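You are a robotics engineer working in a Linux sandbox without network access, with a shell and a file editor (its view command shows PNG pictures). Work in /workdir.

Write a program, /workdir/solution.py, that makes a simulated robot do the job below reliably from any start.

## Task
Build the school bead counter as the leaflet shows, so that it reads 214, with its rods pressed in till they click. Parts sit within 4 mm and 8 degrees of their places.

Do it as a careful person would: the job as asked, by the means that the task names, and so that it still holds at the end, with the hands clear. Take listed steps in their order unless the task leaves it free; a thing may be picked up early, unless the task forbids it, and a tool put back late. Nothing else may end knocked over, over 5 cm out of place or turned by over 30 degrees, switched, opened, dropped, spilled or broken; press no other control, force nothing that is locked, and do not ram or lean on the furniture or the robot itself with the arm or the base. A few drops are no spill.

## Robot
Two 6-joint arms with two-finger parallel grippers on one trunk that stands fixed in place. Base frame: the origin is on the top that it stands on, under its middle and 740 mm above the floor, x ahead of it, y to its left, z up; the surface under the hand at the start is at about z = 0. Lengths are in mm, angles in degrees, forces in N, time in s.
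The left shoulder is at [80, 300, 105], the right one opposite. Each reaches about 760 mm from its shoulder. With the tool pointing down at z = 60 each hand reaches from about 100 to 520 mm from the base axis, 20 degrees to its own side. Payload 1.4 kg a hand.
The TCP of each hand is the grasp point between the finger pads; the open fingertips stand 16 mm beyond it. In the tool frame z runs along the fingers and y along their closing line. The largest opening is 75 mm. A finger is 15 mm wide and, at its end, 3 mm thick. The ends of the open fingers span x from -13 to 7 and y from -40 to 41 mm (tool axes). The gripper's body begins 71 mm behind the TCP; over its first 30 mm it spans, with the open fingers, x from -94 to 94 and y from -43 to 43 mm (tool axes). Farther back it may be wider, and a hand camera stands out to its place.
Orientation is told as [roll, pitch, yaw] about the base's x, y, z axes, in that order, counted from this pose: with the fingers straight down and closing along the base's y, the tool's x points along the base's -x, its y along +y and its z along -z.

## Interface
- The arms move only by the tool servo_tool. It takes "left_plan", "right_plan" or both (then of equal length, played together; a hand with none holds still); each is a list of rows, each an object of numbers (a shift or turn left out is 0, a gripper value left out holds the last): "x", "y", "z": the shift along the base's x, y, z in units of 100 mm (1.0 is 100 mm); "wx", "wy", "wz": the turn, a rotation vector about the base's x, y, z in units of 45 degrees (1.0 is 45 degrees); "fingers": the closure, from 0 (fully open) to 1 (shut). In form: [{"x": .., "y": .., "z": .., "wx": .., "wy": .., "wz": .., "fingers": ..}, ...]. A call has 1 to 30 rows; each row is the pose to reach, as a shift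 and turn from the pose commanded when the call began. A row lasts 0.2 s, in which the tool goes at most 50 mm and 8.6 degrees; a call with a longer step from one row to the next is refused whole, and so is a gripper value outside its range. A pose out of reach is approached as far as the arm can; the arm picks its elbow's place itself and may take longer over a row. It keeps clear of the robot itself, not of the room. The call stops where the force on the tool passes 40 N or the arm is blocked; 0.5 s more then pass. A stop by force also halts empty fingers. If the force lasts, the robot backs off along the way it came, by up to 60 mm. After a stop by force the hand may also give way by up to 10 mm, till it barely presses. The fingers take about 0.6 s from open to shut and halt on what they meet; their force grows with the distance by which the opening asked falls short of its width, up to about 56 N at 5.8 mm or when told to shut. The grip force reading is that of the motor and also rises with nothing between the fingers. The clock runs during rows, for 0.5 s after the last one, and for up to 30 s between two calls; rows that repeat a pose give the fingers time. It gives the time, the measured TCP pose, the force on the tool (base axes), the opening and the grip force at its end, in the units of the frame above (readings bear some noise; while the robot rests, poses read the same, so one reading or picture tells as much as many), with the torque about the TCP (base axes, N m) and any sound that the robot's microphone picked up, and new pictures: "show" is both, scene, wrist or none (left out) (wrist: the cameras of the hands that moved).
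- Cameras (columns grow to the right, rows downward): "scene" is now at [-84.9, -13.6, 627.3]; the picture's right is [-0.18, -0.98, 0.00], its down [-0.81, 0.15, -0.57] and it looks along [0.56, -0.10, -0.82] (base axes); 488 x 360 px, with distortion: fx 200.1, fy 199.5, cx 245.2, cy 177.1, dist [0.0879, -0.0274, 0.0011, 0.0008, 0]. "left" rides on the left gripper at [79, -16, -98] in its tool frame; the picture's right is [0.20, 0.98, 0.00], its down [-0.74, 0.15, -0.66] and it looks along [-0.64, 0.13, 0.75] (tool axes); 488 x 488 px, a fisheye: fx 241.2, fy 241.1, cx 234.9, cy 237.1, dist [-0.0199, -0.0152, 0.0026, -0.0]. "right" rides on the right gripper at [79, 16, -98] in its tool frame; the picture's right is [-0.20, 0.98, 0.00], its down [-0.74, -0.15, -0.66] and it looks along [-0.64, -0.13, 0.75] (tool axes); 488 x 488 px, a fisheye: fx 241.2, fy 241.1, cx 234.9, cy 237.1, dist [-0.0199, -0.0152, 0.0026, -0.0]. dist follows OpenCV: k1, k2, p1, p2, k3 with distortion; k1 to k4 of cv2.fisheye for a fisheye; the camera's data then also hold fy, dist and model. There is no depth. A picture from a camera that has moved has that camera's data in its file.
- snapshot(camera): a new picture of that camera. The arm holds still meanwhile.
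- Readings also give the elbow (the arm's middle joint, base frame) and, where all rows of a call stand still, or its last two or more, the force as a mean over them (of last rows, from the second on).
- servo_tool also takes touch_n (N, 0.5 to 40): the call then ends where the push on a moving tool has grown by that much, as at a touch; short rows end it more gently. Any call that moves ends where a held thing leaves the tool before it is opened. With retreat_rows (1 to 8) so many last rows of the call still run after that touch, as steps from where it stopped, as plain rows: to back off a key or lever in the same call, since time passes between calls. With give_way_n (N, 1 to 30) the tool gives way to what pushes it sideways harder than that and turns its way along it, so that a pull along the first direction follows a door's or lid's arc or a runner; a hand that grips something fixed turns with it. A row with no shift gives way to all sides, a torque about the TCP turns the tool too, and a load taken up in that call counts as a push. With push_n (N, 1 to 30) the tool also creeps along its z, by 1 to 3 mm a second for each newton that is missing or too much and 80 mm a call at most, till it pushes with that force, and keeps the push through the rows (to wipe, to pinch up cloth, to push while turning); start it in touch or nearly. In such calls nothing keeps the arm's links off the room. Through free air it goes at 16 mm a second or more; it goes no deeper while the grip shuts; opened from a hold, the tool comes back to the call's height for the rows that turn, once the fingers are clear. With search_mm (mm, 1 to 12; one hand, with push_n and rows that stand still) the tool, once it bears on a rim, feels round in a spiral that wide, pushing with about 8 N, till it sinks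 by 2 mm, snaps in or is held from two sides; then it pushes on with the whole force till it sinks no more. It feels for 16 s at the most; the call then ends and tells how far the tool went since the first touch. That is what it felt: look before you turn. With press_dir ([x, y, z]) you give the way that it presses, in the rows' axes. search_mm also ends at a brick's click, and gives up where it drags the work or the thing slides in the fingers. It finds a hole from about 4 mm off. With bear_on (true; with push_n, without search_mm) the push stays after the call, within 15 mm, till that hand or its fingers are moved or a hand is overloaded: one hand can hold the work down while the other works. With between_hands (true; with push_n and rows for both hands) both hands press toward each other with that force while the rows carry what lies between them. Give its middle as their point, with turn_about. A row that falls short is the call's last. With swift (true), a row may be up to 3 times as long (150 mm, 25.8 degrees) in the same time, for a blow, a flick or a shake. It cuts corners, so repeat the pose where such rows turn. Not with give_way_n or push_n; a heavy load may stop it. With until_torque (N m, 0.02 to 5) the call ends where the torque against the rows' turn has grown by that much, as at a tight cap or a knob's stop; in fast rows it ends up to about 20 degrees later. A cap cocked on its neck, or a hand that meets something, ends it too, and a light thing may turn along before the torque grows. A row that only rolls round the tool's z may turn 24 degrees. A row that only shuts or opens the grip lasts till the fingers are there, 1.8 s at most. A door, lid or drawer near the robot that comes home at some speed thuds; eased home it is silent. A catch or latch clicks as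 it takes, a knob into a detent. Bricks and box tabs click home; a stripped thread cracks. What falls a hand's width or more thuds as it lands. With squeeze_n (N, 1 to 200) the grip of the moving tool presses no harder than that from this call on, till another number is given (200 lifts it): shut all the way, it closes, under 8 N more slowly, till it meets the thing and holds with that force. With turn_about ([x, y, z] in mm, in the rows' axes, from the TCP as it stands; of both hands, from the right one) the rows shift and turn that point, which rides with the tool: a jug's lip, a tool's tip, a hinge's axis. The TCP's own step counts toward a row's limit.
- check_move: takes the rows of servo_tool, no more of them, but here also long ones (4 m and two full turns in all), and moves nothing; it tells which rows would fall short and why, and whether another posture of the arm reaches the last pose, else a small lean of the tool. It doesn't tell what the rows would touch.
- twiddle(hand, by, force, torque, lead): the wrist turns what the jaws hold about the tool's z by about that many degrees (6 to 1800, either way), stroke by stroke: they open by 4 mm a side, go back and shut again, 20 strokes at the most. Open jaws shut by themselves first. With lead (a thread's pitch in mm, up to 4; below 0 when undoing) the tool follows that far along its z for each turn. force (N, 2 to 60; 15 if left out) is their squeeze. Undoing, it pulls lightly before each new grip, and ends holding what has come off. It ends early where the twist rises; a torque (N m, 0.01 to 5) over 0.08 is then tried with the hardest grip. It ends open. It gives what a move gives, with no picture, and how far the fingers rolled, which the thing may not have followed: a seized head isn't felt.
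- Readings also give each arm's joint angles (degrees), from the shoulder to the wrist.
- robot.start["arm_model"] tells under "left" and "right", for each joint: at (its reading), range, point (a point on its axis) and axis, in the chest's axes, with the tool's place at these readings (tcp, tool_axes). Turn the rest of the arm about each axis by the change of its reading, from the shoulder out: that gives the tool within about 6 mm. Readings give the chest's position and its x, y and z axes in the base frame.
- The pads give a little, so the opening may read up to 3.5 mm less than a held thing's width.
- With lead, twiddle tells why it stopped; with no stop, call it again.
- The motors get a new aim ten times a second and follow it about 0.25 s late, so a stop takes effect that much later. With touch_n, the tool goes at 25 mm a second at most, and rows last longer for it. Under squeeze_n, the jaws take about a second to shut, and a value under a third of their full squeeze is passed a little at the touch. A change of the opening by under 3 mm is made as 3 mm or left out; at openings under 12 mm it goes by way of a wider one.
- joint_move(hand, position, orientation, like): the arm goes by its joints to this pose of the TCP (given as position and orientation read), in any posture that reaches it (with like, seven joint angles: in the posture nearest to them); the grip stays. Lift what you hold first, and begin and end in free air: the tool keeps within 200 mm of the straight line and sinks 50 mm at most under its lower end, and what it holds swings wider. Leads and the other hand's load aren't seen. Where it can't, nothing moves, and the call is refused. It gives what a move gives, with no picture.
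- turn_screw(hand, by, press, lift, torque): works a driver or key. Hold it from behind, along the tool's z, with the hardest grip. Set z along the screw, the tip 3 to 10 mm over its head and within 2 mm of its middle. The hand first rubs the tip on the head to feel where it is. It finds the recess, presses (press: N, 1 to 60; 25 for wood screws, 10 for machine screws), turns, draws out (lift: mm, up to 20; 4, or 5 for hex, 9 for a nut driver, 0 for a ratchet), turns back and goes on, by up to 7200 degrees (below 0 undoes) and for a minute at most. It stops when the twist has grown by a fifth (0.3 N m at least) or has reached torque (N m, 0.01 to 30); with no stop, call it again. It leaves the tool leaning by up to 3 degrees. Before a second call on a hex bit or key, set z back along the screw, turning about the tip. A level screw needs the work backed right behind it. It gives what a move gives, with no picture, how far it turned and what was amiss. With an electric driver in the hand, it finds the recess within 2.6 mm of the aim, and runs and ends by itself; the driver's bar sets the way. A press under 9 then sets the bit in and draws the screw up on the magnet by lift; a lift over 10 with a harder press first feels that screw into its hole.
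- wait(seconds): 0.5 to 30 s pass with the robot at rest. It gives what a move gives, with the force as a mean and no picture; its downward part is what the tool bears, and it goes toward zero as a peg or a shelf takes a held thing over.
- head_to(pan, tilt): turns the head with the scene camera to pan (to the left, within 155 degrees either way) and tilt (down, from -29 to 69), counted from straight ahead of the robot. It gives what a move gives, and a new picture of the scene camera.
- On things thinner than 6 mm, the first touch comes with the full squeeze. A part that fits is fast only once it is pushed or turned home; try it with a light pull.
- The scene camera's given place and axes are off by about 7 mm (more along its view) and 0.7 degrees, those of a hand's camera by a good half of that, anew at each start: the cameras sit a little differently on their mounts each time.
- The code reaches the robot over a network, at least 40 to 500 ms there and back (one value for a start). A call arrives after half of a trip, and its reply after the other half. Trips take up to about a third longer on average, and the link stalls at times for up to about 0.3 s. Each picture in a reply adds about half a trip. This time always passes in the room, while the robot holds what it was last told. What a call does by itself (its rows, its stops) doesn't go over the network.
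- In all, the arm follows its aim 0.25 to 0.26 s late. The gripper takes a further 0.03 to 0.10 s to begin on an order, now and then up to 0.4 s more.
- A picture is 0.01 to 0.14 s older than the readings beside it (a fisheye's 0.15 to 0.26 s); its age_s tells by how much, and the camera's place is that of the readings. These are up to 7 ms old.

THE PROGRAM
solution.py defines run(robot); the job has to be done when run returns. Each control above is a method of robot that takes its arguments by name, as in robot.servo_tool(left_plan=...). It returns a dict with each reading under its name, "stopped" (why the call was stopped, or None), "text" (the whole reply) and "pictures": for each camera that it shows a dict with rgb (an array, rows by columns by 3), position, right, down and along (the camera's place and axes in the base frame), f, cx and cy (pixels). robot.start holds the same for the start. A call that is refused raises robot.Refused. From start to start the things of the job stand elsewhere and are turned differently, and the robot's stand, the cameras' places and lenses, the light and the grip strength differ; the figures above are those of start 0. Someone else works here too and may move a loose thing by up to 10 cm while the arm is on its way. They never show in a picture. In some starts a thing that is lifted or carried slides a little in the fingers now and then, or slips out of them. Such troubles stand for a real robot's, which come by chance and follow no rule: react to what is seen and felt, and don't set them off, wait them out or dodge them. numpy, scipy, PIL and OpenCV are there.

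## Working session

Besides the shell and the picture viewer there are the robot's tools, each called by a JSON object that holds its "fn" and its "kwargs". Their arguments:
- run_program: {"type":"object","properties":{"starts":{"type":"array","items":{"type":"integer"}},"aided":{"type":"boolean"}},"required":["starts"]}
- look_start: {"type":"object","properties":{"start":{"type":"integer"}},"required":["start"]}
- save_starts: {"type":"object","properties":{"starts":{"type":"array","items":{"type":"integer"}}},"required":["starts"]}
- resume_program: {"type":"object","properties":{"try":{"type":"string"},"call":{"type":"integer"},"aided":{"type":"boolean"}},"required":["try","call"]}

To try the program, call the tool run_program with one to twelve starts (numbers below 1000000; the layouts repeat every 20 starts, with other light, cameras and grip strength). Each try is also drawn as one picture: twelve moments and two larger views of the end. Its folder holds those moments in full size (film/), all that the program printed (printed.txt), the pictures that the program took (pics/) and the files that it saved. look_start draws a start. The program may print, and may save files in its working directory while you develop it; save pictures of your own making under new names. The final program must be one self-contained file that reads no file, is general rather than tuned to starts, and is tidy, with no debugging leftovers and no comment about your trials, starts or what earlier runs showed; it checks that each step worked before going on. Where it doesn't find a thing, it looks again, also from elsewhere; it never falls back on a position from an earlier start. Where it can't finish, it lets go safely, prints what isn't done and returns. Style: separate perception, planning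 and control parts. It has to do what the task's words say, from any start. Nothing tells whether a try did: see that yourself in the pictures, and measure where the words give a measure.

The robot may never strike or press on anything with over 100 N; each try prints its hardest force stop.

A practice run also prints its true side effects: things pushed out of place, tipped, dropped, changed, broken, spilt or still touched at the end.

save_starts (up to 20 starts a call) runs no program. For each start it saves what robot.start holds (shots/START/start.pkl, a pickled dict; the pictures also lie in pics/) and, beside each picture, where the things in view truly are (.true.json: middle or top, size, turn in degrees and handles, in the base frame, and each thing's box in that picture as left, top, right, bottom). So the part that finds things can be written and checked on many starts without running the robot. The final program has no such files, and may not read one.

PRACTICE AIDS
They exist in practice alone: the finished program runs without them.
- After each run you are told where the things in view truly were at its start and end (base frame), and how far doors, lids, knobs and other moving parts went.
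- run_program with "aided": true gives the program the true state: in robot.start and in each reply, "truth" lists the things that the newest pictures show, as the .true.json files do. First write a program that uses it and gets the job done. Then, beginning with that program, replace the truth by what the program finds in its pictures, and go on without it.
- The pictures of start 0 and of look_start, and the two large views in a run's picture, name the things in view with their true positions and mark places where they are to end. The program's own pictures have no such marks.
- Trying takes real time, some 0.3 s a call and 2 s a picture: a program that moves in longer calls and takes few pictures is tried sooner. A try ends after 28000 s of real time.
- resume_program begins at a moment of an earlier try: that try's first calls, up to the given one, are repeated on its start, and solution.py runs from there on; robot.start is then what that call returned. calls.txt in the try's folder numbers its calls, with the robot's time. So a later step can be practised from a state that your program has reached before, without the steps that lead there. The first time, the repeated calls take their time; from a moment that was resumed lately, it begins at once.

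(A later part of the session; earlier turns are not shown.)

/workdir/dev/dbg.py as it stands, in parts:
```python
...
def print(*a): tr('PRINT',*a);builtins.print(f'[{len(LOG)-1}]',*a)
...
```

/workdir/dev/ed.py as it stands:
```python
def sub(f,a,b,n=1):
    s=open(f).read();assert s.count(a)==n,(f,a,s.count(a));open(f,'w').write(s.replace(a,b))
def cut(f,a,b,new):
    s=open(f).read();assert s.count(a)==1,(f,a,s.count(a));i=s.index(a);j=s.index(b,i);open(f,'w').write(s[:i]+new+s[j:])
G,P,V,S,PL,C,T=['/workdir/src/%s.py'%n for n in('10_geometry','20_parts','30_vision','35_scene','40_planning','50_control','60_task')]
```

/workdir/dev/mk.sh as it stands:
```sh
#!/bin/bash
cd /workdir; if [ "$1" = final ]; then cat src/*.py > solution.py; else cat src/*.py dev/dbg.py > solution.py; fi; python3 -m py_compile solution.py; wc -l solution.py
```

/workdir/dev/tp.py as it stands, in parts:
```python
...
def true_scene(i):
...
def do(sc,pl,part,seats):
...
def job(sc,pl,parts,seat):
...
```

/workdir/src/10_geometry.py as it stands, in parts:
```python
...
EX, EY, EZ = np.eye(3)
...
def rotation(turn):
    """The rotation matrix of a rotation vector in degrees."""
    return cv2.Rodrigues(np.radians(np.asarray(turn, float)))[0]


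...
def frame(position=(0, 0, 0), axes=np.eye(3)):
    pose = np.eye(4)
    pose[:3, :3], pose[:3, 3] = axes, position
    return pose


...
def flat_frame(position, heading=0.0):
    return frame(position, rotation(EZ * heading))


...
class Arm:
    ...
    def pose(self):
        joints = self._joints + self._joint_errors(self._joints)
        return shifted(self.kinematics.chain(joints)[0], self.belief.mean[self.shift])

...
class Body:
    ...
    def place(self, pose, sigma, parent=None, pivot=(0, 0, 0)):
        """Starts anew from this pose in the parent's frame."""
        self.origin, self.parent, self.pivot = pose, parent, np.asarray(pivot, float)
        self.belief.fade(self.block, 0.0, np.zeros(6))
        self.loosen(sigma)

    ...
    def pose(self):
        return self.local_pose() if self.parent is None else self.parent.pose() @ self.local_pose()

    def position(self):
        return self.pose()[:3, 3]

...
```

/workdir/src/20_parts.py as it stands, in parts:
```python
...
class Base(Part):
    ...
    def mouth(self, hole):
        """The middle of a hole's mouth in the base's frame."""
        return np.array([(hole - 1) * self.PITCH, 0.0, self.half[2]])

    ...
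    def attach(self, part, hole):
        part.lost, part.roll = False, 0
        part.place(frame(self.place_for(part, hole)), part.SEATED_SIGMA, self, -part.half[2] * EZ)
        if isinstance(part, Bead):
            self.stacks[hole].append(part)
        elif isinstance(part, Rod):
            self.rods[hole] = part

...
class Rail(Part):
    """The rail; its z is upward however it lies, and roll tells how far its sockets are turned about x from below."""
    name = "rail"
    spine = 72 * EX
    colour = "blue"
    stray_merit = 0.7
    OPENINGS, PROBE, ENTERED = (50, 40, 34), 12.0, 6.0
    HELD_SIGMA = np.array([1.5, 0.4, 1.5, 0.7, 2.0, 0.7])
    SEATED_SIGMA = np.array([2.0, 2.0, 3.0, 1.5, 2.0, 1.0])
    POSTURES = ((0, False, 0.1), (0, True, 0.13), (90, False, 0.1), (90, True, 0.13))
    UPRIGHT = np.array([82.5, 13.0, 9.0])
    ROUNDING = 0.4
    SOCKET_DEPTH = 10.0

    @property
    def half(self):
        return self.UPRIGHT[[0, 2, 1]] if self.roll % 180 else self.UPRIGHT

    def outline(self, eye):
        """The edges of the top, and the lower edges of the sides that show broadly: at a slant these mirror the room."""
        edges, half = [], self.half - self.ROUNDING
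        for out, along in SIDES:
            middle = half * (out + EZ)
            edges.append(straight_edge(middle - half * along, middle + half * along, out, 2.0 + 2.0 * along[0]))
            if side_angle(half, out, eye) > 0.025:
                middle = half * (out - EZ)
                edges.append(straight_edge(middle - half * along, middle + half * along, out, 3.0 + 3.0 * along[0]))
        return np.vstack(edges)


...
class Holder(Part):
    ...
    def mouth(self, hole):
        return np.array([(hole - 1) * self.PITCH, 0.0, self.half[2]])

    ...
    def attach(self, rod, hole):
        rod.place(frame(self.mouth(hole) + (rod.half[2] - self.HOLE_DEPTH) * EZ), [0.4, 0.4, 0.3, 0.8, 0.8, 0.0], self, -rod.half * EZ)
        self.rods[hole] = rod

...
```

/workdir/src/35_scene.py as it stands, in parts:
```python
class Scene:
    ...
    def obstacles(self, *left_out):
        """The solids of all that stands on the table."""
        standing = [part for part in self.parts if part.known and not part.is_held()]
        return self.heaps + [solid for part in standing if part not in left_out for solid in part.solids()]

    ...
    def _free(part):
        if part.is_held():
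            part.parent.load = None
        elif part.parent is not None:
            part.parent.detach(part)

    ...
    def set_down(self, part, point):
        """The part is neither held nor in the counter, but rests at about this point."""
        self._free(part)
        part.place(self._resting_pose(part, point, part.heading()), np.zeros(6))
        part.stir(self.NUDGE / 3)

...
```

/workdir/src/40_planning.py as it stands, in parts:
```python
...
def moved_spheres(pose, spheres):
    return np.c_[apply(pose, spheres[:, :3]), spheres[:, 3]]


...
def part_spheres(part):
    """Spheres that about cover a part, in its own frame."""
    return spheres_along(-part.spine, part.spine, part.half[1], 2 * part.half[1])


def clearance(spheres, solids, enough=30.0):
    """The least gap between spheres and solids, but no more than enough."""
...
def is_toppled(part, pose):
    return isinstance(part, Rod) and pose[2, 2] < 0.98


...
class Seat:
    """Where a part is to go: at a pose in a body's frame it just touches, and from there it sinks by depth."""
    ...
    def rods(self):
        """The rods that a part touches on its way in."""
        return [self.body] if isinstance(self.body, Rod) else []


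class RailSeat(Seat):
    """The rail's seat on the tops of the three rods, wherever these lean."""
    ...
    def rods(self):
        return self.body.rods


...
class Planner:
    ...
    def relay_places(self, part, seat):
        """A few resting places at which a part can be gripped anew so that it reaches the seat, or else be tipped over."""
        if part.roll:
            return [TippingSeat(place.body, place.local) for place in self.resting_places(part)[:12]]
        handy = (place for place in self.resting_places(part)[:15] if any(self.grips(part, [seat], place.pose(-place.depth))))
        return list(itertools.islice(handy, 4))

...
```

```bash
cd /workdir; cat src/30_vision.py
```

```text
# ======================================================================================
# Perception
# ======================================================================================

def ramp(values, low, high):
    return np.clip((values - low) / (high - low), 0, 1).astype(np.float32)


def picture_pose(picture):
    left, _, right = np.linalg.svd(np.array([picture["right"], picture["down"], picture["along"]], float).T)
    return frame(picture["position"], left @ right)


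class Camera(Body):
    """A camera with the error of its mount, and the colour that the table's wood has in it."""

    def __init__(self, *args):
        super().__init__(*args)
        self.wood = np.array([122.0, 105.0, 79.0])

    def learn_wood(self, rgb):
        pixels = cv2.resize(rgb, None, fx=0.25, fy=0.25, interpolation=cv2.INTER_AREA).reshape(-1, 3) + 1.0
        warm, yellow = np.log(pixels[:, 0] / pixels[:, 1]), np.log(pixels[:, 1] / pixels[:, 2])
        wooden = (warm > 0.05) & (warm < 0.45) & (yellow > 0.15) & (yellow < 0.6) & (pixels[:, 1] > 40)
        if wooden.mean() > 0.08:
            ratios = np.exp([np.median(warm[wooden]), 0.0, -np.median(yellow[wooden])])
            self.wood = np.median(pixels[wooden, 1]) * ratios


class View:
    """One picture: its lens, its colours relative to the wood, and where the gripper hides it."""

    def __init__(self, picture, camera, fingers=None):
        self.camera, self.fingers = camera, fingers
        self.focal = np.array([picture["f"], picture.get("fy", picture["f"])], float)
        self.centre = np.array([picture["cx"], picture["cy"]], float)
        self.distortion = np.array(picture.get("dist", np.zeros(5)), float)
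        self.fisheye = picture.get("model") == "fisheye"
        rgb = np.ascontiguousarray(picture["rgb"])
        camera.learn_wood(rgb)
        self.image = cv2.GaussianBlur((rgb / camera.wood).astype(np.float32), (0, 0), 0.6)
        self.maps = self._colour_maps()
        self.lens = np.ones(rgb.shape[:2], np.float32)
        if self.fisheye:
            rows, columns = np.indices(rgb.shape[:2])
            self.lens = (np.hypot(columns - self.centre[0], rows - self.centre[1]) < 245).astype(np.float32)
        self.open = self.lens * (1 - self._gripper_mask())

    def _colour_maps(self):
        red, green, blue = np.moveaxis(np.log(cv2.GaussianBlur(self.image, (0, 0), 0.5) + 0.04), 2, 0)
        a, b, light = red - green, green - blue, self.image.mean(2)
        lit = ramp(self.image.max(2), 0.15, 0.3)
        return {
            "red": ramp(a, 0.15, 0.4) * ramp(b - 0.3 * a, 0.1, -0.05) * lit,
            "yellow": ramp(b, 0.2, 0.45) * ramp(np.abs(a), 0.35, 0.2) * lit,
            "green": ramp(a, -0.25, -0.5) * ramp(b, -0.27, -0.12) * lit,
            "blue": ramp(a + b, -0.65, -1.0) * ramp(b, -0.38, -0.55) * lit,
            "white": ramp(np.hypot(a + 0.19, b + 0.3), 0.24, 0.14) * ramp(light, 0.6, 0.9),
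            "wood": ramp(np.hypot(a, 0.7 * b), 0.22, 0.14) * lit,
            "cloth": ramp(np.hypot(a + 0.19, b + 0.3), 0.25, 0.35) * ramp(a, -0.15, -0.25) * lit,
            "dark": ramp(light, 1.1, 0.2),
            "light": light,
        }

    def _gripper_mask(self):
        mask = np.zeros(self.lens.shape, np.uint8)
        if self.fingers is not None:
            for cloud in self.fingers.hulls():
                dense = np.vstack([(cloud[:, None] * share + cloud * (1 - share)).reshape(-1, 3) for share in (0.25, 0.5)])
                pixels = self.project(apply(self.fingers.pose(), dense))
                cv2.fillConvexPoly(mask, cv2.convexHull(np.round(pixels).astype(np.int32)), 1)
        return cv2.dilate(mask, cv2.getStructuringElement(cv2.MORPH_ELLIPSE, (5, 5)))

    def eye(self):
        return self.camera.position()

    def project(self, points):
        x, y, z = np.moveaxis(apply(inverse(self.camera.pose()), points), -1, 0)
        k = self.distortion
        if self.fisheye:
            radius = np.hypot(x, y) + 1e-9
            angle = np.minimum(np.arctan2(radius, z), 1.5)
            scale = angle * np.polyval([k[3], k[2], k[1], k[0], 1], angle ** 2) / radius
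            return np.stack([x * scale, y * scale], -1) * self.focal + self.centre
        x, y = x / np.maximum(z, 1), y / np.maximum(z, 1)
        square = x * x + y * y
        scale = np.polyval([k[4], k[1], k[0], 1], np.minimum(square, 3.0))
        return np.stack([x * scale + 2 * k[2] * x * y + k[3] * (square + 2 * x * x),
                         y * scale + k[2] * (square + 2 * y * y) + 2 * k[3] * x * y], -1) * self.focal + self.centre

    def slopes(self, points):
        """How the pixels of points (n x 3) change with the points: n x 2 x 3."""
        pixels = self.project(points[:, None] + np.vstack([np.zeros(3), 0.1 * np.eye(3)]))
        return np.swapaxes(pixels[:, 1:] - pixels[:, :1], 1, 2) / 0.1

    @staticmethod
    def sample(image, pixels, mode=cv2.INTER_LINEAR):
        pixels = np.atleast_2d(pixels).astype(np.float32)
        grid = pixels.reshape(len(pixels), -1, 2)
        return cv2.remap(image, grid[..., 0], grid[..., 1], mode).reshape(pixels.shape[:-1] + image.shape[2:])

    def shows(self, points, solids, margin=1.5):
        """Which points are in the picture and hidden neither by the gripper nor by one of the solids."""
        shown, eye = self.sample(self.open, self.project(points)) > 0.99, self.eye()
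        for solid in solids:
            shown &= ~solid.hides(eye, points, margin)
        return shown


class Plan:
    """A view redrawn from above, as if everything lay at one height."""

    def __init__(self, view, low, high, z, step):
        self.view, self.step = view, step
        xs, ys = (np.arange(a, b, step) for a, b in zip(low[:2], high[:2]))
        self.points = np.stack(np.broadcast_arrays(xs[:, None], ys[None, :], float(z)), -1)
        self._pixels = view.project(self.points)
        self.open = view.sample(view.open, self._pixels)

    def of(self, name):
        return self.view.sample(self.view.maps[name], self._pixels)

    def image(self):
        return self.view.sample(self.view.image, self._pixels)

    def unhidden(self, solids):
        """Which points lie behind none of the solids."""
        return ~np.any([solid.hides(self.view.eye(), self.points, 2.0) for solid in solids], 0)

    def ring_mean(self, values, inner, outer):
        """The mean of the visible values between two radii round each point; unseen ones count a little, as 0."""
        reach = np.arange(-np.ceil(outer / self.step), np.ceil(outer / self.step) + 1) * self.step
        radii = np.hypot(reach[:, None], reach)
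        kernel = ((radii >= inner) & (radii <= outer)).astype(np.float32)
        seen = cv2.filter2D(0.25 + 0.75 * self.open, -1, kernel, borderType=cv2.BORDER_REPLICATE)
        return cv2.filter2D(values * self.open, -1, kernel, borderType=cv2.BORDER_REPLICATE) / seen

    def peaks(self, score, least, apart):
        """The points at which the score peaks, best first."""
        score, found = score.copy(), []
        while score.max() > least and len(found) < 80:
            point = self.points[np.unravel_index(score.argmax(), score.shape)]
            found.append(point)
            score[np.linalg.norm(self.points - point, axis=-1) < apart] = -1
        return found


WORK_LOW, WORK_HIGH = np.array([40.0, -600.0]), np.array([450.0, 450.0])
LEAST_SAMPLES = 14


def find_beads(view, colour, low=WORK_LOW, high=WORK_HIGH, hidden=()):
    """The places of the beads of one colour that lie on the table or in a tray."""
    plan = Plan(view, low, high, 9.0, 1.5)
    member = plan.of(colour) * plan.unhidden(hidden)
    score = plan.ring_mean(member, 7.5, 15.5) - 1.2 * plan.ring_mean(member, 21, 27)
    return plan.peaks(score - 0.25 * plan.ring_mean(member, 0, 3), 0.3, 29)


def find_holes(view, around):
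    """The places of dark holes in wood near a point at the height of the base's top."""
    plan = Plan(view, around - 130, around + 130, 2 * Base.half[2] - 1.4, 1.0)
    light = plan.of("light")
    score = 1 - plan.ring_mean(light, 0, 4) / (plan.ring_mean(light, 8, 12) + 1e-3)
    return plan.peaks(score * (plan.ring_mean(plan.of("wood"), 9, 16) > 0.8) * plan.open, 0.3, 20)


def find_rods(view, low, high, hidden):
    """The two ends of each bar of pale wood that may be a lying rod; one that shows in part is drawn out either way."""
    length = 2 * Rod.half[2]
    plan = Plan(view, low - length / 2, high + length / 2, 18.0, 2.0)
    wood, light = plan.of("wood") * plan.open * plan.unhidden(hidden), plan.of("light")
    usual = cv2.GaussianBlur(light * wood, (0, 0), 20) / (cv2.GaussianBlur(wood, (0, 0), 20) + 1e-3)
    pale = (wood > 0.6) & (light > 1.2 * np.minimum(usual, 1.1))
    labels, count = ndimage.label(ndimage.binary_opening(pale, np.ones((2, 2))))
    bars = []
    for label in np.argsort(-np.bincount(labels.ravel())[1:])[:min(count, 8)] + 1:
        points = plan.points[labels == label]
        middle = points.mean(0)
        axes = np.linalg.svd(points - middle, full_matrices=False)[2]
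        along, across = axes[:2] @ (points - middle).T
        first, last = along.min(), along.max()
        if 40 < last - first < 1.5 * length and across.std() < 7:
            spans = [(first, last)] if last - first > 0.8 * length else [(first, first + length), (last - length, last)]
            bars += [middle + np.outer(span, axes[0]) for span in spans]
    return [ends for ends in bars if view.shows(1.1 * ends - 0.1 * ends[::-1], ()).all()][:6]


def find_rectangles(view, half, z, colour, low=WORK_LOW, high=WORK_HIGH, step=2.5):
    """Rectangles at height z with sharp sides and this colour, as (score, position, heading), best first."""
    middle = np.append((low[:2] + high[:2]) / 2, z)
    radius = np.linalg.norm(high[:2] - low[:2]) / 2 + np.hypot(*half[:2])
    plan = Plan(view, middle - radius, middle + radius, z, step)
    member = plan.of(colour)
    if colour == "wood":
        light = cv2.GaussianBlur(plan.of("light"), (0, 0), 1.0)
        member = member * ramp(light / (cv2.GaussianBlur(light, (0, 0), 70 / step) + 1e-3), 0.95, 1.3)
    layers = np.dstack([np.log(plan.image() + 0.1), member])
    seen = cv2.erode(plan.open, np.ones((3, 3)))
    size, pivot = len(seen), (radius / step, radius / step)
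    long, wide = (int(round(h / step)) for h in half[:2])
    found = []
    for heading in np.arange(0, 180, 3.0):
        warp = cv2.getRotationMatrix2D(pivot, heading, 1.0)
        warp = cv2.invertAffineTransform(warp)
        turned, visible = cv2.warpAffine(layers, warp, (size, size)), cv2.warpAffine(seen, warp, (size, size))
        sides = []
        for axis, offset, box in ((0, long, (2 * wide - 1, 1)), (1, wide, (1, 2 * long - 1))):
            change = (np.roll(turned[..., :3], 1, axis) - np.roll(turned[..., :3], -1, axis)) * visible[..., None]
            sharp = cv2.blur(np.minimum(np.abs(cv2.blur(change, tuple(min(n, 5) for n in box))).max(2), 0.25), box) / 0.25
            sides += [np.roll(sharp, sign * offset, axis) for sign in (1, -1)]
        inner, outer = (2 * wide - 1, 2 * long - 1), (2 * wide + 9, 2 * long + 9)
        inside, around = (cv2.boxFilter(turned[..., 3] * visible, -1, box, normalize=False) for box in (inner, outer))
        contrast = inside / np.prod(inner) - (around - inside) / (np.prod(outer) - np.prod(inner))
        score = (0.5 * contrast + 0.35 * np.mean(sides, 0) + 0.15 * np.min(sides, 0)) * (inside > 0.15 * np.prod(inner))
        for _ in range(3):
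            row, column = np.unravel_index(score.argmax(), score.shape)
            position = middle + rotation(EZ * heading) @ [row * step - radius, column * step - radius, 0]
            if np.all(position[:2] > low[:2]) and np.all(position[:2] < high[:2]):
                found.append((score[row, column], position, heading))
            score[max(0, row - long):row + long, max(0, column - wide):column + wide] = -1
    distinct = []
    for candidate in sorted(found, key=lambda c: -c[0]):
        if all(np.linalg.norm(candidate[1] - other[1]) > half[1] for other in distinct):
            distinct.append(candidate)
    return distinct


def pixel_jacobian(view, body, points):
    """How the pixels of points that ride with a body change with the belief: n x 2 x size."""
    slopes = view.slopes(points)
    return np.concatenate([slopes, np.cross(points[:, None], slopes)], 2) @ (body.twists() - view.camera.twists())


def match_marks(view, marks, spots):
    """Brings a roughly known camera into line with known points.

    marks are (kind, body, point in the body's frame) and spots are (kind, pixel); the largest set of
    pairs that fits the belief is used. Returns the number of pairs.
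    """
    belief = view.camera.belief

    def predict():
        points = [apply(body.pose(), point)[None] for _, body, point in marks]
        jacobian = np.concatenate([pixel_jacobian(view, mark[1], point) for mark, point in zip(marks, points)])
        return view.project(np.vstack(points)), jacobian

    pixels, jacobian = predict()
    flat = jacobian.reshape(-1, len(belief.mean))
    spread = flat @ belief.cov @ flat.T + 2.0 ** 2 * np.eye(len(flat))
    pairs = [(i, j) for i, mark in enumerate(marks) for j, spot in enumerate(spots) if mark[0] == spot[0]]

    def surprise(chosen):
        rows = np.ravel([(2 * i, 2 * i + 1) for i, _ in chosen])
        miss = np.ravel([spots[j][1] - pixels[i] for i, j in chosen])
        return miss @ np.linalg.solve(spread[np.ix_(rows, rows)], miss)

    pairs = [pair for pair in pairs if surprise([pair]) < 25]
    best, best_score = [], 0.0
    for seed in itertools.combinations(pairs, 2):
        chosen = list(seed)
        if seed[0][0] == seed[1][0] or seed[0][1] == seed[1][1] or surprise(chosen) > 30:
            continue
        while True:
            free = [(surprise(chosen + [(i, j)]), (i, j)) for i, j in pairs if all(i != a and j != b for a, b in chosen)]
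            if not free or min(free)[0] > surprise(chosen) + 12:
                break
            chosen.append(min(free)[1])
        if 15 * len(chosen) - surprise(chosen) > best_score:
            best, best_score = chosen, 15 * len(chosen) - surprise(chosen)
    if len(best) >= 3:
        prior, rows = belief.save(), [i for i, _ in best]
        for _ in range(4):
            pixels, jacobian = predict()
            miss = (np.array([spots[j][1] for _, j in best]) - pixels[rows]).ravel()
            belief.correct(prior, jacobian[rows].reshape(len(miss), -1), miss, 1 / (2.5 ** 2 + miss ** 2))
    return len(best)


class Outline:
    """The visible outline of a part in a view, with the picture's edges across each of its samples."""
    STEP = 0.5

    def __init__(self, view, part, solids, alike=()):
        """solids may hide the part; against those in alike, which have its colour, it has no edge."""
        self.view, self.part = view, part
        pose, eye = part.pose(), view.eye()
        samples = part.outline(apply(inverse(pose), eye))
        if not part.in_gripper:
            points = apply(pose, samples[:, 0])
            shown = view.shows(points, solids)
            for solid in alike:
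                shown &= ~solid.hides(eye, eye + 3 * (points - eye), 1.0)
            samples = samples[shown]
        self.local, self.outward = samples[:, 0], samples[:, 2]
        if len(self.local):
            slopes = view.slopes(self.points())
            along = unit(np.einsum("nij,nj->ni", slopes, samples[:, 1] @ pose[:3, :3].T))
            outward = np.einsum("nij,nj->ni", slopes, self.outward @ pose[:3, :3].T)
            self.along, self.normals = along, unit(outward - along * np.sum(outward * along, 1, keepdims=True))
            self.scale = np.sum(outward * self.normals, 1)
            self.start = view.project(self.points())
            self.open = view.lens if part.in_gripper else view.open

    def points(self):
        return apply(self.part.pose(), self.local + self.part.belief.mean[self.part.swell] * self.outward)

    def offsets(self):
        """How far each sample has moved outward since the outline was taken."""
        return np.sum((self.view.project(self.points()) - self.start) * self.normals, 1)

    def jacobian(self):
        jacobian = np.einsum("ni,nij->nj", self.normals, pixel_jacobian(self.view, self.part, self.points()))
        jacobian[:, self.part.swell[0]] = self.scale
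        return jacobian

    def support(self, on_edge):
        """The share of samples that lie on edges; a whole side of a box without any counts against it."""
        shares = [np.mean(on_edge)]
        if not self.part.is_round:
            sides = [self.outward @ out > 0.6 for out in (EX, -EX, EY, -EY)]
            shares += [0.3 + 1.5 * np.mean(on_edge[side]) for side in sides if side.sum() >= 8]
        return min(shares)

    def scan(self, reach):
        """Offsets along the normals, and at each how strong an edge is there and how well it suits the part."""
        offsets = np.arange(-reach - 2.5, reach + 2.6, self.STEP)
        pixels = self.start[:, None] + offsets[:, None] * self.normals[:, None]
        colours = np.mean([self.view.sample(self.view.image, pixels + side * self.along[:, None], cv2.INTER_CUBIC)
                           for side in (-1.3, 0.0, 1.3)], 0)
        strength = np.linalg.norm(colours[:, 6:-4] - colours[:, 4:-6], axis=2)
        merit = np.sqrt(ramp(strength / (colours[:, 5:-5].mean(2) + 0.3), 0.012, 0.16))
        if self.part.colour:
            member = self.view.sample(self.view.maps[self.part.colour], pixels)
            merit *= np.maximum(ramp(member[:, :-10] - member[:, 10:], 0.05, 0.35), self.part.stray_merit)
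        merit *= self.view.sample(self.open, pixels[:, 5:-5]) > 0.99
        return offsets[5:-5], strength, merit

    def edges(self, reach):
        """The sub-pixel offset and the merit of every edge along each normal (merit 0 where there is none)."""
        offsets, strength, merit = self.scan(reach)
        before, here, after = strength[:, :-2], strength[:, 1:-1], strength[:, 2:]
        fraction = 0.5 * (before - after) / np.minimum(before - 2 * here + after, -1e-9)
        strongest = ndimage.maximum_filter1d(strength, 9, axis=1)[:, 1:-1]
        peak = (here >= before) & (here > after) & (here > 0.6 * strongest)
        return offsets[1:-1] + self.STEP * np.clip(fraction, -0.5, 0.5), merit[:, 1:-1] * peak

    def match(self, places, merit, width):
        """For each sample the way to its likeliest edge, the weight of that way, and whether it lies on the edge."""
        miss, rows = places - self.offsets()[:, None], np.arange(len(places))
        best = np.argmax(merit * np.exp(-0.5 * (miss / (1.5 * width)) ** 2), 1)
        miss, merit = miss[rows, best], merit[rows, best]
        weight = merit / (1 + (miss / width) ** 2) ** 2 / self.part.edge_sigma ** 2
        return miss, weight, (np.abs(miss) < np.maximum(1.0, 0.6 * self.scale)) & (merit > self.part.least_merit)


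def likeliest_offsets(outlines, modes):
    """Searches the uncertain ways of outlines (modes: samples x ways, in pixels a sigma) for the best lie on edges."""
    reach, step = float(np.clip(np.ceil(3 * np.linalg.norm(modes, axis=1).max()), 3, 45)), Outline.STEP
    merit = np.vstack([outline.edges(reach)[1] for outline in outlines])
    generator, rows = np.random.default_rng(0), np.arange(len(modes))
    tries = generator.normal(size=(1500, modes.shape[1])) * 1.2
    tries[0] = 0
    for width in (max(1.0, reach / 12), max(0.9, reach / 24), 0.8, 0.7):
        soft = np.minimum(ndimage.gaussian_filter1d(merit, width / step, axis=1) * (width / step * 2.5), 1)
        index = np.clip(np.round((tries @ modes.T + reach) / step).astype(int) - 1, 0, merit.shape[1] - 1)
        elite = tries[np.argsort(0.6 * np.sum(tries ** 2, 1) - soft[rows, index].sum(1))[:25]]
        jitter = np.minimum(0.6, width / np.sqrt(np.mean(modes ** 2, 0)))
        tries = np.vstack([elite, np.repeat(elite, 30, 0) + generator.normal(size=(750, modes.shape[1])) * jitter])
    return modes @ elite[0]


def fit_parts(view, parts, screens=lambda part: ((), ())):
    """Fits the outlines of a part and of what it carries to a view, and updates the belief.

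    screens gives the solids that may hide a part, and those against which it has no edge. Returns
    the support of each part that shows enough of itself; that of the first one stands for all
    together, and the belief changes only where it is high enough.
    """
    def trace():
        return [outline for outline in (Outline(view, part, *screens(part)) for part in parts) if len(outline.local) > 3]

    lead, belief, outlines = parts[0], parts[0].belief, trace()
    if sum(len(outline.local) for outline in outlines) < LEAST_SAMPLES:
        return {}
    before = belief.save()
    for outline in outlines:
        belief.fade(outline.part.swell, 0.7, outline.part.SWELL_SIGMA)
    prior, jacobian = belief.save(), np.vstack([outline.jacobian() for outline in outlines])
    values, vectors = np.linalg.eigh(jacobian @ belief.cov @ jacobian.T)
    if values[-1] > len(values) * 0.5 ** 2:
        modes = (vectors * np.sqrt(np.maximum(values, 1e-9)))[:, -5 - min(len(outlines), 4):]
        belief.correct(prior, jacobian, likeliest_offsets(outlines, modes), np.full(len(modes), 0.5))
    for width in (2.0, 1.2, 0.8):
        outlines = trace()
        if not outlines:
            belief.restore(before)
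            return {}
        edges = [outline.edges(5.0) for outline in outlines]
        for _ in range(3):
            matches = [outline.match(*found, width) for outline, found in zip(outlines, edges)]
            miss, weight, on_edge = zip(*matches)
            belief.correct(prior, np.vstack([outline.jacobian() for outline in outlines]), np.hstack(miss), np.hstack(weight))
    supports = {outline.part: outline.support(hits) for outline, hits in zip(outlines, on_edge) if len(hits) >= LEAST_SAMPLES - 3}
    supports[lead] = min(supports.get(lead, 1.0), np.mean(np.hstack(on_edge)) + 0.05 * (len(outlines) > 1))
    if supports[lead] < lead.least_support:
        belief.restore(before)
    return supports


def pin(view, part, spots):
    """Ties a roughly placed part to the pixels of the spots at which its marks show."""
    prior, pixels = part.belief.save(), view.project(spots)
    blur = np.maximum(1.0, 2.0 * np.linalg.norm(view.slopes(spots), axis=2).ravel())
    for _ in range(3):
        marks = apply(part.pose(), part.marks())
        jacobian = pixel_jacobian(view, part, marks).reshape(len(blur), -1)
        part.belief.correct(prior, jacobian, (pixels - view.project(marks)).ravel(), 1 / blur ** 2)


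def read_sockets(view, rail, solids):
    """The roll of a fallen rail, as told by dark sockets in its top or, if it lies on its side, in the side that shows."""
    eye = apply(inverse(rail.pose()), view.eye())
    roll = 90 * int(np.sign(eye[1])) if rail.roll % 180 else 180
    out = rotation(EX * roll) @ -EZ
    points = apply(rail.pose(), rail.half * out + np.outer(np.linspace(-1, 1, 5) * Base.PITCH, EX))
    shown, light = view.shows(points, solids), view.sample(view.maps["light"], view.project(points))
    darkness = [1 - light[i] / light[j] for i, j in ((0, 1), (2, 1), (2, 3), (4, 3)) if shown[i] and shown[j]]
    if len(darkness) < 2 or unit(eye - rail.half * out) @ out < 0.25:
        return rail.roll
    return roll if np.median(darkness) > 0.15 else int(wrap(roll + 180))


def read_labels(view, base, solids):
    """Evidence that the base's x runs from the red label to the green one (above 0) or the other way.

    The labels are on one long side, with the red one on the left of whoever faces them.
    """
    side = np.sign(apply(inverse(base.pose()), view.eye())[1])
    patch = np.array([[x, side * base.half[1], z] for x in np.linspace(-17, 17, 11) for z in (-6.0, -2.0, 2.0, 6.0)])
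    redness = []
    for x in (-base.PITCH, base.PITCH):
        points = apply(base.pose(), patch + x * EX)
        across = view.slopes(points[:1])[0] @ base.pose()[:3, ::2]
        height = 2 * base.half[2] * abs(np.linalg.det(across)) / np.linalg.norm(across[:, 0])
        points = points[view.shows(points, solids)]
        if len(points) < len(patch) / 2 or height < 6:
            return 0.0
        colours = np.log(view.sample(view.image, view.project(points)) + 0.03)
        redness.append(np.median(colours[:, 0] - colours[:, 1]))
    contrast = redness[0] - redness[1]
    if abs(contrast) > 0.5 and np.sign(contrast) == -side:
        return -3.0 * side
    return side * (2.0 if height > 9 else 1.0) if abs(contrast) < 0.15 else 0.0


def find_cloth(view, z, least):
    """Discs, as (middle on the table, radius of at least least), that cover the cloth if it lies at height z."""
    plan = Plan(view, WORK_LOW - [0, 200], WORK_HIGH + [50, 150], z, 5.0)
    disc = cv2.getStructuringElement(cv2.MORPH_ELLIPSE, (2 * int(least / plan.step) + 3,) * 2)
    cloth = cv2.morphologyEx((plan.of("cloth") > 0.5).astype(np.uint8), cv2.MORPH_OPEN, disc)
    depth = cv2.distanceTransform(cloth, cv2.DIST_L2, 3) * plan.step
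    return [(point * [1, 1, 0], depth[np.all(plan.points == point, -1)][0]) for point in plan.peaks(depth, least, 1.6 * least)]
```

```bash
cd /workdir; cat dev/rp.py; dev/mk.sh; cd dev; time python3 y2.py 016_start0 016_start1 016_start2 016_start4 016_start5 016_start7 016_start8 016_start10 015_start36 2>&1 | cut -c1-220
```

```text
# replays the scene-level events of a run with the present perception code
from L import *
TN={'base':'bead counter base','rod':'wooden counter rod','rail':'blue top rail','bead tray':'white bead tray','rod tray':'white rod tray'}
def short(p): return p.colour[0].upper() if isinstance(p,Bead) else {'base':'B','rod':'r','rail':'RL','bead tray':'bt','rod tray':'rt','rod holder':'H','part':'t'}.get(p.name,'f')
FITS=[];_fp=fit_parts
def fit_parts(view,parts,*a):
    S=_fp(view,parts,*a)
    if S: FITS.append('/'.join(f'{short(p)}{"*" if isinstance(p.parent,Arm) else ""}{"" if S[p]>=p.least_support else "!"}{min(99,100*S[p]):.0f}' for p in parts if p in S))
    return S
import L as _L;_L.fit_parts=fit_parts
class Replay:
    def __init__(s,run):
        s.R=R=glob.glob('/workdir/runs/'+run)[0];s.L=L=pickle.load(open(R+'/log.pkl','rb'));s.E=pickle.load(open(R+'/events.pkl','rb'))
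        s.PNG=dict(zip([i for i,l in enumerate(L) if i and l[2].get('pictures')],[f for f in sorted(glob.glob(R+'/pics/*.png'),key=lambda f:int(os.path.basename(f).split('_')[0])) if '/000_' not in f]))
        class F: start=L[0][2]
        s.w=Worker(F);s.sc=s.w.scene;s.H={h.side:h for h in s.w.hands};s.view=None;s.vi=None
    def picture(s,i,c):
        p=s.L[i][2]['pictures'][c];return p if i==0 else dict(p,rgb=cv2.imread(s.PNG[i])[...,::-1])
    def dec(s,x):
        k=x[0]
        if k=='view':
            if s.vi!=x[1:3]:
                h=s.H.get(x[1]);s.vi=x[1:3]
                if h: h.arm.opening=x[3]
                s.view=View(s.picture(x[2],x[1]),h.camera,h.fingers) if h else View(s.picture(x[2],'scene'),s.w.head)
            return s.view
        if k=='arm': return s.H[x[1]].arm
        if k=='part': return s.sc.parts[x[1]]
        if k=='seat': return RailSeat(s.sc.base) if x[1]=='RailSeat' else Seat(s.sc.table if x[2]<0 else s.sc.parts[x[2]],*x[3:])
        if k=='tuple': return tuple(s.dec(y) for y in x[1])
        return x[1]
    def true_of(s,p):
        T=s.L[s.vi[1]][2].get('truth') or [];T=T.get('things',T) if isinstance(T,dict) else T
        c=[np.array(t['centre'],float) for t in T if t['name']==TN.get(p.name,p.name)]
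        return min(c,key=lambda c:np.linalg.norm(c-p.position())) if c else None
    def err(s,p):
        t=s.true_of(p);return None if t is None else p.position()-t
    def __iter__(s):
        for name,i,a,k in s.E:
            if name=='moved': s.H[a].arm.moved_to(k);continue
            args=[s.dec(x) for x in a];FITS.clear();s.before=(name,i,args)
            if getattr(s,'stop',None)==i and name=='observe': return
            if name=='set_down' and (k.get('lost') or args[2:]==[True]): name,args,k='dropped',args[:1],{}
            if name=='dropped': s.last=args[0]
            if name=='observe' and getattr(s,'want',0) and getattr(s,'last',0) and s.last.fell and len(args)==1: args=args+[(s.last,)];k={}
            r=getattr(s.sc,name)(*args,**k)
            yield name,i,args,r
    def line(s,i,args):
        out=f'[{i}] '+' '.join(FITS)
        for p in list(args[1] if len(args)>1 else [])+[p for p in s.sc.parts if isinstance(p.parent,Arm)]:
            out+=f' | {short(p)} e{s.err(p)}'+(f' {s.sc.belief.mean[p.block]}' if p.parent is not None else '')
        return out
np.set_printoptions(precision=1)
if __name__=='__main__':
    rp=Replay(sys.argv[1]);a,b=map(int,sys.argv[2:4]);ims=[]
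    for name,i,args,r in rp:
        if i>b: break
        if i>=a and name=='observe':
            print(rp.line(i,args))
            if str(i) in sys.argv[4:]: cv2.imwrite(f'/tmp/r{i}.jpg',overlay(rp.view,[p for p in rp.sc.parts if p.known],rp.sc.screens,2))
        elif i>=a: print(f'[{i}]',name)
2677 solution.py
start0 98 r  None e [ -1.1  26.6 -17.7] tilt 86 0 104 | r!24 r!3 r!16 r77 r96 r!53 r!16 r96
start0 100 r  None e [-21.4  36.6  11.2] tilt 98 0 104 | r69
016_start0 ok 10
016_start1 ok 12
start2 75 RL  None e [-7.8  1.1 16.4] tilt 27 90 0 | RL96 RL96 RL!49 RL99 RL!29 RL!44 RL!33 RL!28 RL!31 RL!32 RL!27 RL!33 RL99
start2 77 RL  None e [-10.8   3.8  20.1] tilt 26 90 0 | RL!30 RL91
016_start2 ok 10
016_start4 ok 12
start5 115 r lost None e [ 72.9 -12.1 -17. ] tilt 90 0 99 | r!30 r55 r!45 r!42 r!0 r!0
start5 117 r  None e [ 1.  -2.1 -4.9] tilt 77 0 99 | r!36 r80 r!4 r80
016_start5 ok 10
start7 123 r  None e [  7.2  -0.8 -13.5] tilt 75 0 102 | r50 r54 r54 r77 r77
start7 125 r  None e [3.2 0.4 1.3] tilt 85 0 102 | r78
016_start7 ok 10
start8 98 r lost None e [  0.5 -54.6 -72. ] tilt 90 0 0 | r!21 r!4 r!5 r!25 r!1 r!16 r!13
start8 101 r  None e [-2.4  4.1  7.7] tilt 85 0 85 | r!34 r89 r!6 r89
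016_start8 ok 10
016_start10 ok 12
start36 403 RL  None e [-1.3 -7.6  3. ] tilt 13 90 90 | RL76 RL80 RL91 RL95 RL!37 RL!38 RL!36 RL!35 RL!33 RL!35 RL!35 RL!35 RL95
start36 408 RL  None e [ 0.8 -2.1  0.7] tilt 4 90 90 | RL!49 RL99
015_start36 ok 0
real	4m23.348s
user	7m2.873s
sys	0m3.266s
```

```bash
cd /workdir; python3 - <<'E'
import sys;sys.path.insert(0,'dev')
from ed import *
sub(P,"POSTURES = ((0, False, 0.1), (0, True, 0.13), (90, False, 0.1), (90, True, 0.13))","POSTURES = ((0, False, 0.08), (0, True, 0.2), (90, False, 0.1), (90, True, 0.2))")
E
dev/mk.sh; cd dev; python3 y2.py 016_start2 015_start36 2>&1 | cut -c1-220; cat tp.py; cat L.py
```

```text
2677 solution.py
016_start2 ok 12
start36 403 RL  None e [ 0.3 -5.1 -5. ] tilt 0 90 90 | RL76 RL80 RL91 RL95 RL!37 RL!38 RL!36 RL!35 RL!33 RL!35 RL!35 RL!35 RL91
start36 408 RL  None e [ 0.7 -0.5 -1. ] tilt 3 90 90 | RL!30 RL98
015_start36 ok 0
# offline planning on the true layouts
from L import *
def things(i):
    T={}
    for f in glob.glob(f'/workdir/shots/{i}/pics/*.true.json'):
        for t in json.load(open(f))['things']: T[(t['name'],tuple(t['centre']))]=t
    return list(T.values())
def true_scene(i):
    T=things(i);s=start(i);b=Belief();sc=Scene(b)
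    arms=[Arm(b,h,(60,y),rpose(s,h)) for h,y in(('right',-300),('left',300))]
    g=lambda n:[t for t in T if t['name']==n]
    def put(p,pos,yaw,parent=None): p.place(flat_frame(pos,yaw),np.zeros(6),parent);p.known,p.lost=True,False
    t=g('bead counter base')[0];put(sc.base,t['centre'],t['yaw'])
    t=g('white rod tray')[0];put(sc.rod_tray,[*t['centre'][:2],6.5],t['yaw'])
    put(sc.holder,[0,40,10.5],0,sc.rod_tray)
    for k,r in enumerate(sc.rods): sc.holder.attach(r,k);r.known,r.lost=True,False
    t=g('blue top rail')[0];put(sc.rail,t['centre'],t['yaw'])
    t=g('white bead tray')
    if t: put(sc.bead_tray,[*t[0]['centre'][:2],6.5],t[0]['yaw'])
    else:
        r=min((x for x in g('red bead') if x['centre'][2]>9),key=lambda x:x['centre'][1]);put(sc.bead_tray,[r['centre'][0]+28,r['centre'][1]+48,6.5],-90)
    for c,_ in COLUMNS:
        for bd,t in zip([x for x in sc.beads if x.colour==c],g(c+' bead')): put(bd,np.array(t['centre'])-[0,0,.5],0)
    cam=Camera(b,picture_pose(s['pictures']['scene']));v=View(s['pictures']['scene'],cam);sc.heaps=[Solid(frame(p),[.7*r,.7*r,min(125,2.5*r)],True) for p,r in find_cloth(v,30.,25.)];sc.hems=[Solid(frame(p),[r,r,15.],True) for p,r in find_cloth(v,5.,17.)]
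    return sc,arms,Planner(sc,arms)
def desc(arm,P):
    q=arm.kinematics.joints(P);lean=np.degrees(np.arctan2(-P[2,0],-P[2,2]));h=bearing(np.cross(P[:3,1],EZ))
    return f'{arm.side[0]} L{lean:.0f} d{wrap(h-bearing(P[:3,3]-arm.foot)):.0f} m{arm.margin(P):.0f}'
def go(pl,arm,P):
    a=pl.column(arm,arm.pose());c=pl.column(arm,P);legs=pl.cruise(arm,a[-1],c[-1]);arm.moved_to(arm.reading_for(P))
    return ('' if legs and len(legs)==1 else f' v{legs and len(legs)}')+('' if c[-1][2,3]>200 else f' top{c[-1][2,3]:.0f}')
best=lambda os:max(os,key=lambda o:o.score,default=None)
def do(sc,pl,part,seats):
    G=list(pl.grips(part,seats));g=best(G)
    if not g: return None
    arm=g.arm;arm.opening=g.opening
    for o in pl.arms:
        if o is not arm: o.moved_to(o.reading_for(pl.home(o)))
    gap=clearance(moved_spheres(g.pose(),gripper_spheres(arm.side,g.opening)),sc.obstacles(part))
    pl.trial_route(arm,g.pose(),10.)
    out=f'n{len(G)} '+desc(arm,g.pose())+f' o{g.opening} c{gap:.0f}'+go(pl,arm,g.pose());sc.grasped(arm,part);arm.opening=2*part.half[1]
    st=next(filter(None,(best(pl.stances(arm,s)) for s in seats)),None)
    if not st: return out+' NO STANCE'
    out+=' > '+desc(arm,st.pose(7))+go(pl,arm,st.pose())
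    if isinstance(part,Bead) and st.depth: out+=f' dp{pl.free_depth(st,70):.0f}'
    if isinstance(part,Rail): out+=f' tilt{np.degrees(np.arccos(st.turn[2,2])):.0f} x{part.pivot[0]:.0f}'
    if isinstance(part,Rod): out+=f' g{75-part.pivot[2]:.0f}'
    sc.released(arm,st.seat)
    return out
def job(sc,pl,parts,seat):
    parts=sorted(parts,key=lambda r:np.linalg.norm(r.position()-seat.pose()[:3,3]))
    for p in parts:
        r=do(sc,pl,p,[seat])
        if r: return r
    for p in parts:
        r=do(sc,pl,p,pl.relay_places(p,seat))
        if r: return 'RELAY '+r+str(p.position())+' '+str(do(sc,pl,p,[seat]))
    return 'NONE'
if __name__=='__main__':
  for i in map(int,sys.argv[1:]):
    t0=time.time();sc,arms,pl=true_scene(i);base=sc.base;base.sense=1;R=[]
    for hole in sorted(range(3),key=lambda h:-apply(base.pose(),base.mouth(h))[1]):
        R.append(job(sc,pl,[r for r in sc.rods if r not in base.rods],Seat(base,frame(base.mouth(hole)+75*EZ),20.,hole)))
    for k,(c,n) in enumerate(COLUMNS):
        for j in range(n): R.append(job(sc,pl,sc.loose_beads(c),Seat(base.rods[k],frame(81.5*EZ),40.,k)))
    R.append(job(sc,pl,[sc.rail],RailSeat(base)))
    V=os.environ.get('V')
    print('==',i,'%.0fs'%(time.time()-t0),''.join(r.split()[1] if r[0]=='n' else '*' for r in R),' | '.join(f'{k}: {r}' for k,r in enumerate(R) if V or k==10 or r[0]!='n' or ' v' in r or 'NO' in r or 'top' in r or int(r.split()[0][1:])<12 and k>2))
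import glob,json,sys,pickle,time,os
for _f in sorted(glob.glob('/workdir/src/*.py')): exec(compile(open(_f).read(),_f,'exec'))
from mont import mont
np.set_printoptions(precision=2,suppress=True,linewidth=200)
def loadlog(n): return pickle.load(open(glob.glob(f'/workdir/runs/{n:03d}_*/log.pkl')[0],'rb'))
def start(i): return pickle.load(open(f'/workdir/shots/{i}/start.pkl','rb'))
def truth(i): return json.load(open(f'/workdir/shots/{i}/pics/000_scene.true.json'))['things']
def rpose(rep,h):
    r,p,y=rep[h+'_orientation'];return frame(rep[h+'_position'],rotation(EZ*y)@rotation(EY*p)@rotation(EX*r)@TOOL_DOWN)
def overlay(view,parts,solids=lambda p:((),()),sc=1,gain=110):
    im=np.clip(view.image[...,::-1]*gain*[.75,1,1.16],0,255).astype(np.uint8)
    im=cv2.resize(im,None,fx=sc,fy=sc,interpolation=cv2.INTER_CUBIC)
    for p in parts:
        o=Outline(view,p,*solids(p))
        if len(o.local)==0: continue
        pl,me=o.edges(3.);good=((np.abs(pl)<1)&(me>.25)).any(1)
        for u,g in zip(o.start,good):
            x,y=np.round((u+.5)*sc-.5).astype(int)
            if 0<=x<im.shape[1] and 0<=y<im.shape[0]: im[y:y+1+(sc>1),x:x+1+(sc>1)]=(255,255,0) if g else (255,0,255)
    return im
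```

```bash
cd /workdir/dev; cat > tq.py <<'E'
from tp import *
rng=np.random.default_rng(int(sys.argv[1]))
for i in map(int,sys.argv[2:]):
    for kind in ('rodtable','rodtray','rail90','rail180'):
        t0=time.time();sc,arms,pl=true_scene(i);base=sc.base;base.sense=1
        if kind.startswith('rod'):
            p=sc.rods[1];sc._free(p)
            for _ in range(500):
                if kind=='rodtable': P=flat_frame([rng.uniform(130,330),rng.uniform(-350,50),5],rng.uniform(0,360))@p.LYING
                else: P=sc.rod_tray.pose()@flat_frame([rng.uniform(-50,50),rng.uniform(-50,50),17],rng.uniform(0,360))@frame(axes=rotation(EY*rng.uniform(-12,12)))@p.LYING
                if clearance(moved_spheres(P,part_spheres(p)),sc.obstacles(p)+pl.fixtures)>0: break
            p.place(P,np.zeros(6));p.fell=True
            r=job(sc,pl,[p],Seat(base,frame(base.mouth(1)+75*EZ),20.,1))
        else:
            for k,r in enumerate(sc.rods): sc._free(r);base.attach(r,k)
            p=sc.rail;p.roll=int(kind[4:]);p.fell=True;sc.set_down(p,p.position());P=p.pose()
            seat=RailSeat(base)
            r=str(do(sc,pl,p,pl.relay_places(p,seat)))
        print(i,kind,P[:3,3].round(),'%.0fs'%(time.time()-t0),r,flush=True)
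E
(python3 tq.py 0 0 1 2 3 4 > /tmp/a.txt 2>&1 & python3 tq.py 1 5 6 7 8 9 > /tmp/b.txt 2>&1; wait); cat /tmp/a.txt /tmp/b.txt
```

```text
Traceback (most recent call last):
  File "/workdir/dev/tq.py", line 13, in <module>
    r=job(sc,pl,[p],Seat(base,frame(base.mouth(1)+75*EZ),20.,1))
  File "/workdir/dev/tp.py", line 53, in job
    r=do(sc,pl,p,[seat])
  File "/workdir/dev/tp.py", line 34, in do
    G=list(pl.grips(part,seats));g=best(G)
  File "/workdir/src/40_planning.py", line 250, in grips
    for arm, (hold, merit) in itertools.product(self.arms, ways_to_hold(part, at)):
                                                           ~~~~~~~~~~~~^^^^^^^^^^
  File "/workdir/src/40_planning.py", line 82, in ways_to_hold
    return from_above + is_toppled(part, at) * from_aside
                        ~~~~~~~~~~~~~~~~~~~~~^~~~~~~~~~~~
TypeError: can't multiply sequence by non-int of type 'numpy.bool'
Traceback (most recent call last):
  File "/workdir/dev/tq.py", line 13, in <module>
    r=job(sc,pl,[p],Seat(base,frame(base.mouth(1)+75*EZ),20.,1))
  File "/workdir/dev/tp.py", line 53, in job
    r=do(sc,pl,p,[seat])
  File "/workdir/dev/tp.py", line 34, in do
    G=list(pl.grips(part,seats));g=best(G)
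  File "/workdir/src/40_planning.py", line 250, in grips
    for arm, (hold, merit) in itertools.product(self.arms, ways_to_hold(part, at)):
                                                           ~~~~~~~~~~~~^^^^^^^^^^
  File "/workdir/src/40_planning.py", line 82, in ways_to_hold
    return from_above + is_toppled(part, at) * from_aside
                        ~~~~~~~~~~~~~~~~~~~~~^~~~~~~~~~~~
TypeError: can't multiply sequence by non-int of type 'numpy.bool'
```

```bash
cd /workdir; python3 - <<'E'
import sys;sys.path.insert(0,'dev')
from ed import *
sub(PL,"return isinstance(part, Rod) and pose[2, 2] < 0.98","return isinstance(part, Rod) and float(pose[2, 2]) < 0.98")
E
cd dev; (python3 tq.py 0 0 1 2 3 4 > /tmp/a.txt 2>&1 & python3 tq.py 1 5 6 7 8 9 > /tmp/b.txt 2>&1; wait); cat /tmp/a.txt /tmp/b.txt
```

```text
0 rodtable [326. -76.   5.] 2s n12 l L-40 d102 m28 o34 c30 v2 > l L50 d2 m54 v2 g14
0 rodtray [ 222. -396.   24.] 3s n44 r L-30 d117 m23 o34 c5 > r L50 d-39 m23 v2 g15
0 rail90 [ 188. -428.   17.] 5s n50 r L-0 d-43 m36 o50 c12 > r L-0 d40 m42 tilt50 x-1
0 rail180 [ 188. -428.   13.] 4s n14 r L35 d-39 m23 o50 c12 > r L35 d18 m14 tilt70 x18
1 rodtable [ 169. -119.    5.] 2s n16 r L-18 d-18 m19 o34 c15 > r L72 d-5 m22 g22
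1 rodtray [ 269. -411.   24.] 2s n11 r L-19 d-49 m17 o34 c4 > r L64 d-5 m29 v2 g20
1 rail90 [ 241. -390.   17.] 5s n50 r L-0 d-64 m36 o50 c12 > r L-0 d8 m25 v2 tilt50 x-1
1 rail180 [ 241. -390.   13.] 5s None
2 rodtable [ 292. -154.    5.] 2s n4 r L-18 d-33 m17 o34 c4 > r L72 d-6 m17 g46
2 rodtray [ 265. -276.   24.] 2s n43 r L-31 d82 m24 o34 c3 > r L50 d-6 m46 v2 g16
2 rail90 [ 241. -290.   17.] 5s n35 r L-0 d79 m35 o50 c12 > r L-0 d-52 m49 v2 tilt50 x-24
2 rail180 [ 241. -290.   13.] 5s n50 r L-0 d87 m34 o50 c12 > r L-0 d-46 m27 v2 tilt70 x1
3 rodtable [215.  42.   5.] 2s n9 r L-10 d-68 m21 o34 c7 > r L80 d3 m15 g23
3 rodtray [ 235. -321.   24.] 4s n26 r L-35 d96 m26 o34 c2 > r L50 d3 m47 v2 g15
3 rail90 [ 194. -264.   17.] 4s n46 r L20 d60 m25 o50 c16 > r L20 d29 m51 tilt50 x-5
3 rail180 [ 194. -264.   13.] 4s n33 l L35 d-31 m24 o50 c16 > l L35 d14 m28 v2 tilt70 x8
4 rodtable [ 164. -193.    5.] 3s n9 r L-26 d-125 m16 o34 c11 > r L64 d-2 m24 v2 g45
4 rodtray [ 262. -422.   24.] 3s n27 r L-25 d-59 m16 o34 c5 > r L57 d-2 m37 v2 g18
4 rail90 [ 241. -390.   17.] 5s n2 r L-28 d-63 m23 o50 c11 > r L-28 d-135 m4 v2 tilt50 x4
4 rail180 [ 241. -390.   13.] 5s n1 r L35 d-54 m31 o50 c12 > r L35 d14 m16 v2 tilt70 x42
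5 rodtable [136. -49.   5.] 2s n14 r L-26 d-58 m21 o34 c11 > r L64 d-3 m19 v2 g69
5 rodtray [ 232. -384.   24.] 3s n64 r L-30 d-69 m35 o34 c5 v2 > r L57 d-3 m38 v2 g18
5 rail90 [ 247. -400.   17.] 7s n31 r L20 d-74 m38 o50 c16 > r L20 d16 m19 tilt50 x-45
5 rail180 [ 247. -400.   13.] 4s None
6 rodtable [ 325. -100.    5.] 2s n13 l L-40 d120 m12 o34 c30 v2 > l L50 d6 m63 v2 g14
6 rodtray [ 228. -328.   24.] 3s n16 r L-35 d-83 m22 o34 c3 v2 > r L50 d-18 m43 v2 g15
6 rail90 [ 188. -369.   17.] 4s n53 r L12 d-75 m28 o50 c13 > r L12 d31 m47 tilt50 x-3
6 rail180 [ 188. -369.   13.] 4s n9 r L28 d-76 m26 o50 c13 > r L28 d17 m8 tilt70 x-6
7 rodtable [203. -46.   5.] 2s n9 r L-10 d-44 m24 o34 c5 > r L80 d-18 m15 g24
7 rodtray [ 223. -352.   23.] 4s RELAY n5 r L-11 d-12 m26 o34 c7 > r L72 d34 m19 v2 g72[ 305.95 -393.09   81.  ] n121 r L13 d3 m25 o34 c14 > r L13 d-2 m17 v2 g30
7 rail90 [ 268. -383.   17.] 4s None
7 rail180 [ 268. -383.   13.] 4s None
8 rodtable [ 188. -311.    5.] 2s n3 r L-18 d69 m30 o34 c16 > r L72 d-13 m22 v2 g22
8 rodtray [ 279. -395.   24.] 2s n8 r L-16 d100 m18 o34 c0 > r L72 d-13 m22 v2 g22
8 rail90 [ 241. -390.   17.] 6s n39 r L-0 d-64 m36 o50 c12 > r L-0 d-171 m3 v2 tilt50 x-1
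8 rail180 [ 241. -390.   13.] 5s n14 r L-12 d-57 m30 o50 c12 > r L-12 d-43 m18 tilt70 x26
9 rodtable [ 131. -204.    5.] 2s n7 r L-18 d-27 m27 o34 c11 > r L72 d7 m16 v2 g47
9 rodtray [ 175. -369.   24.] 4s n43 r L-18 d-38 m23 o34 c4 > r L72 d7 m16 v2 g47
9 rail90 [ 207. -334.   17.] 6s n52 r L-0 d-73 m30 o50 c10 > r L-0 d36 m41 tilt50 x-26
9 rail180 [ 207. -334.   13.] 5s n21 r L-0 d107 m26 o50 c15 > r L-0 d-16 m18 v2 tilt70 x-24
```

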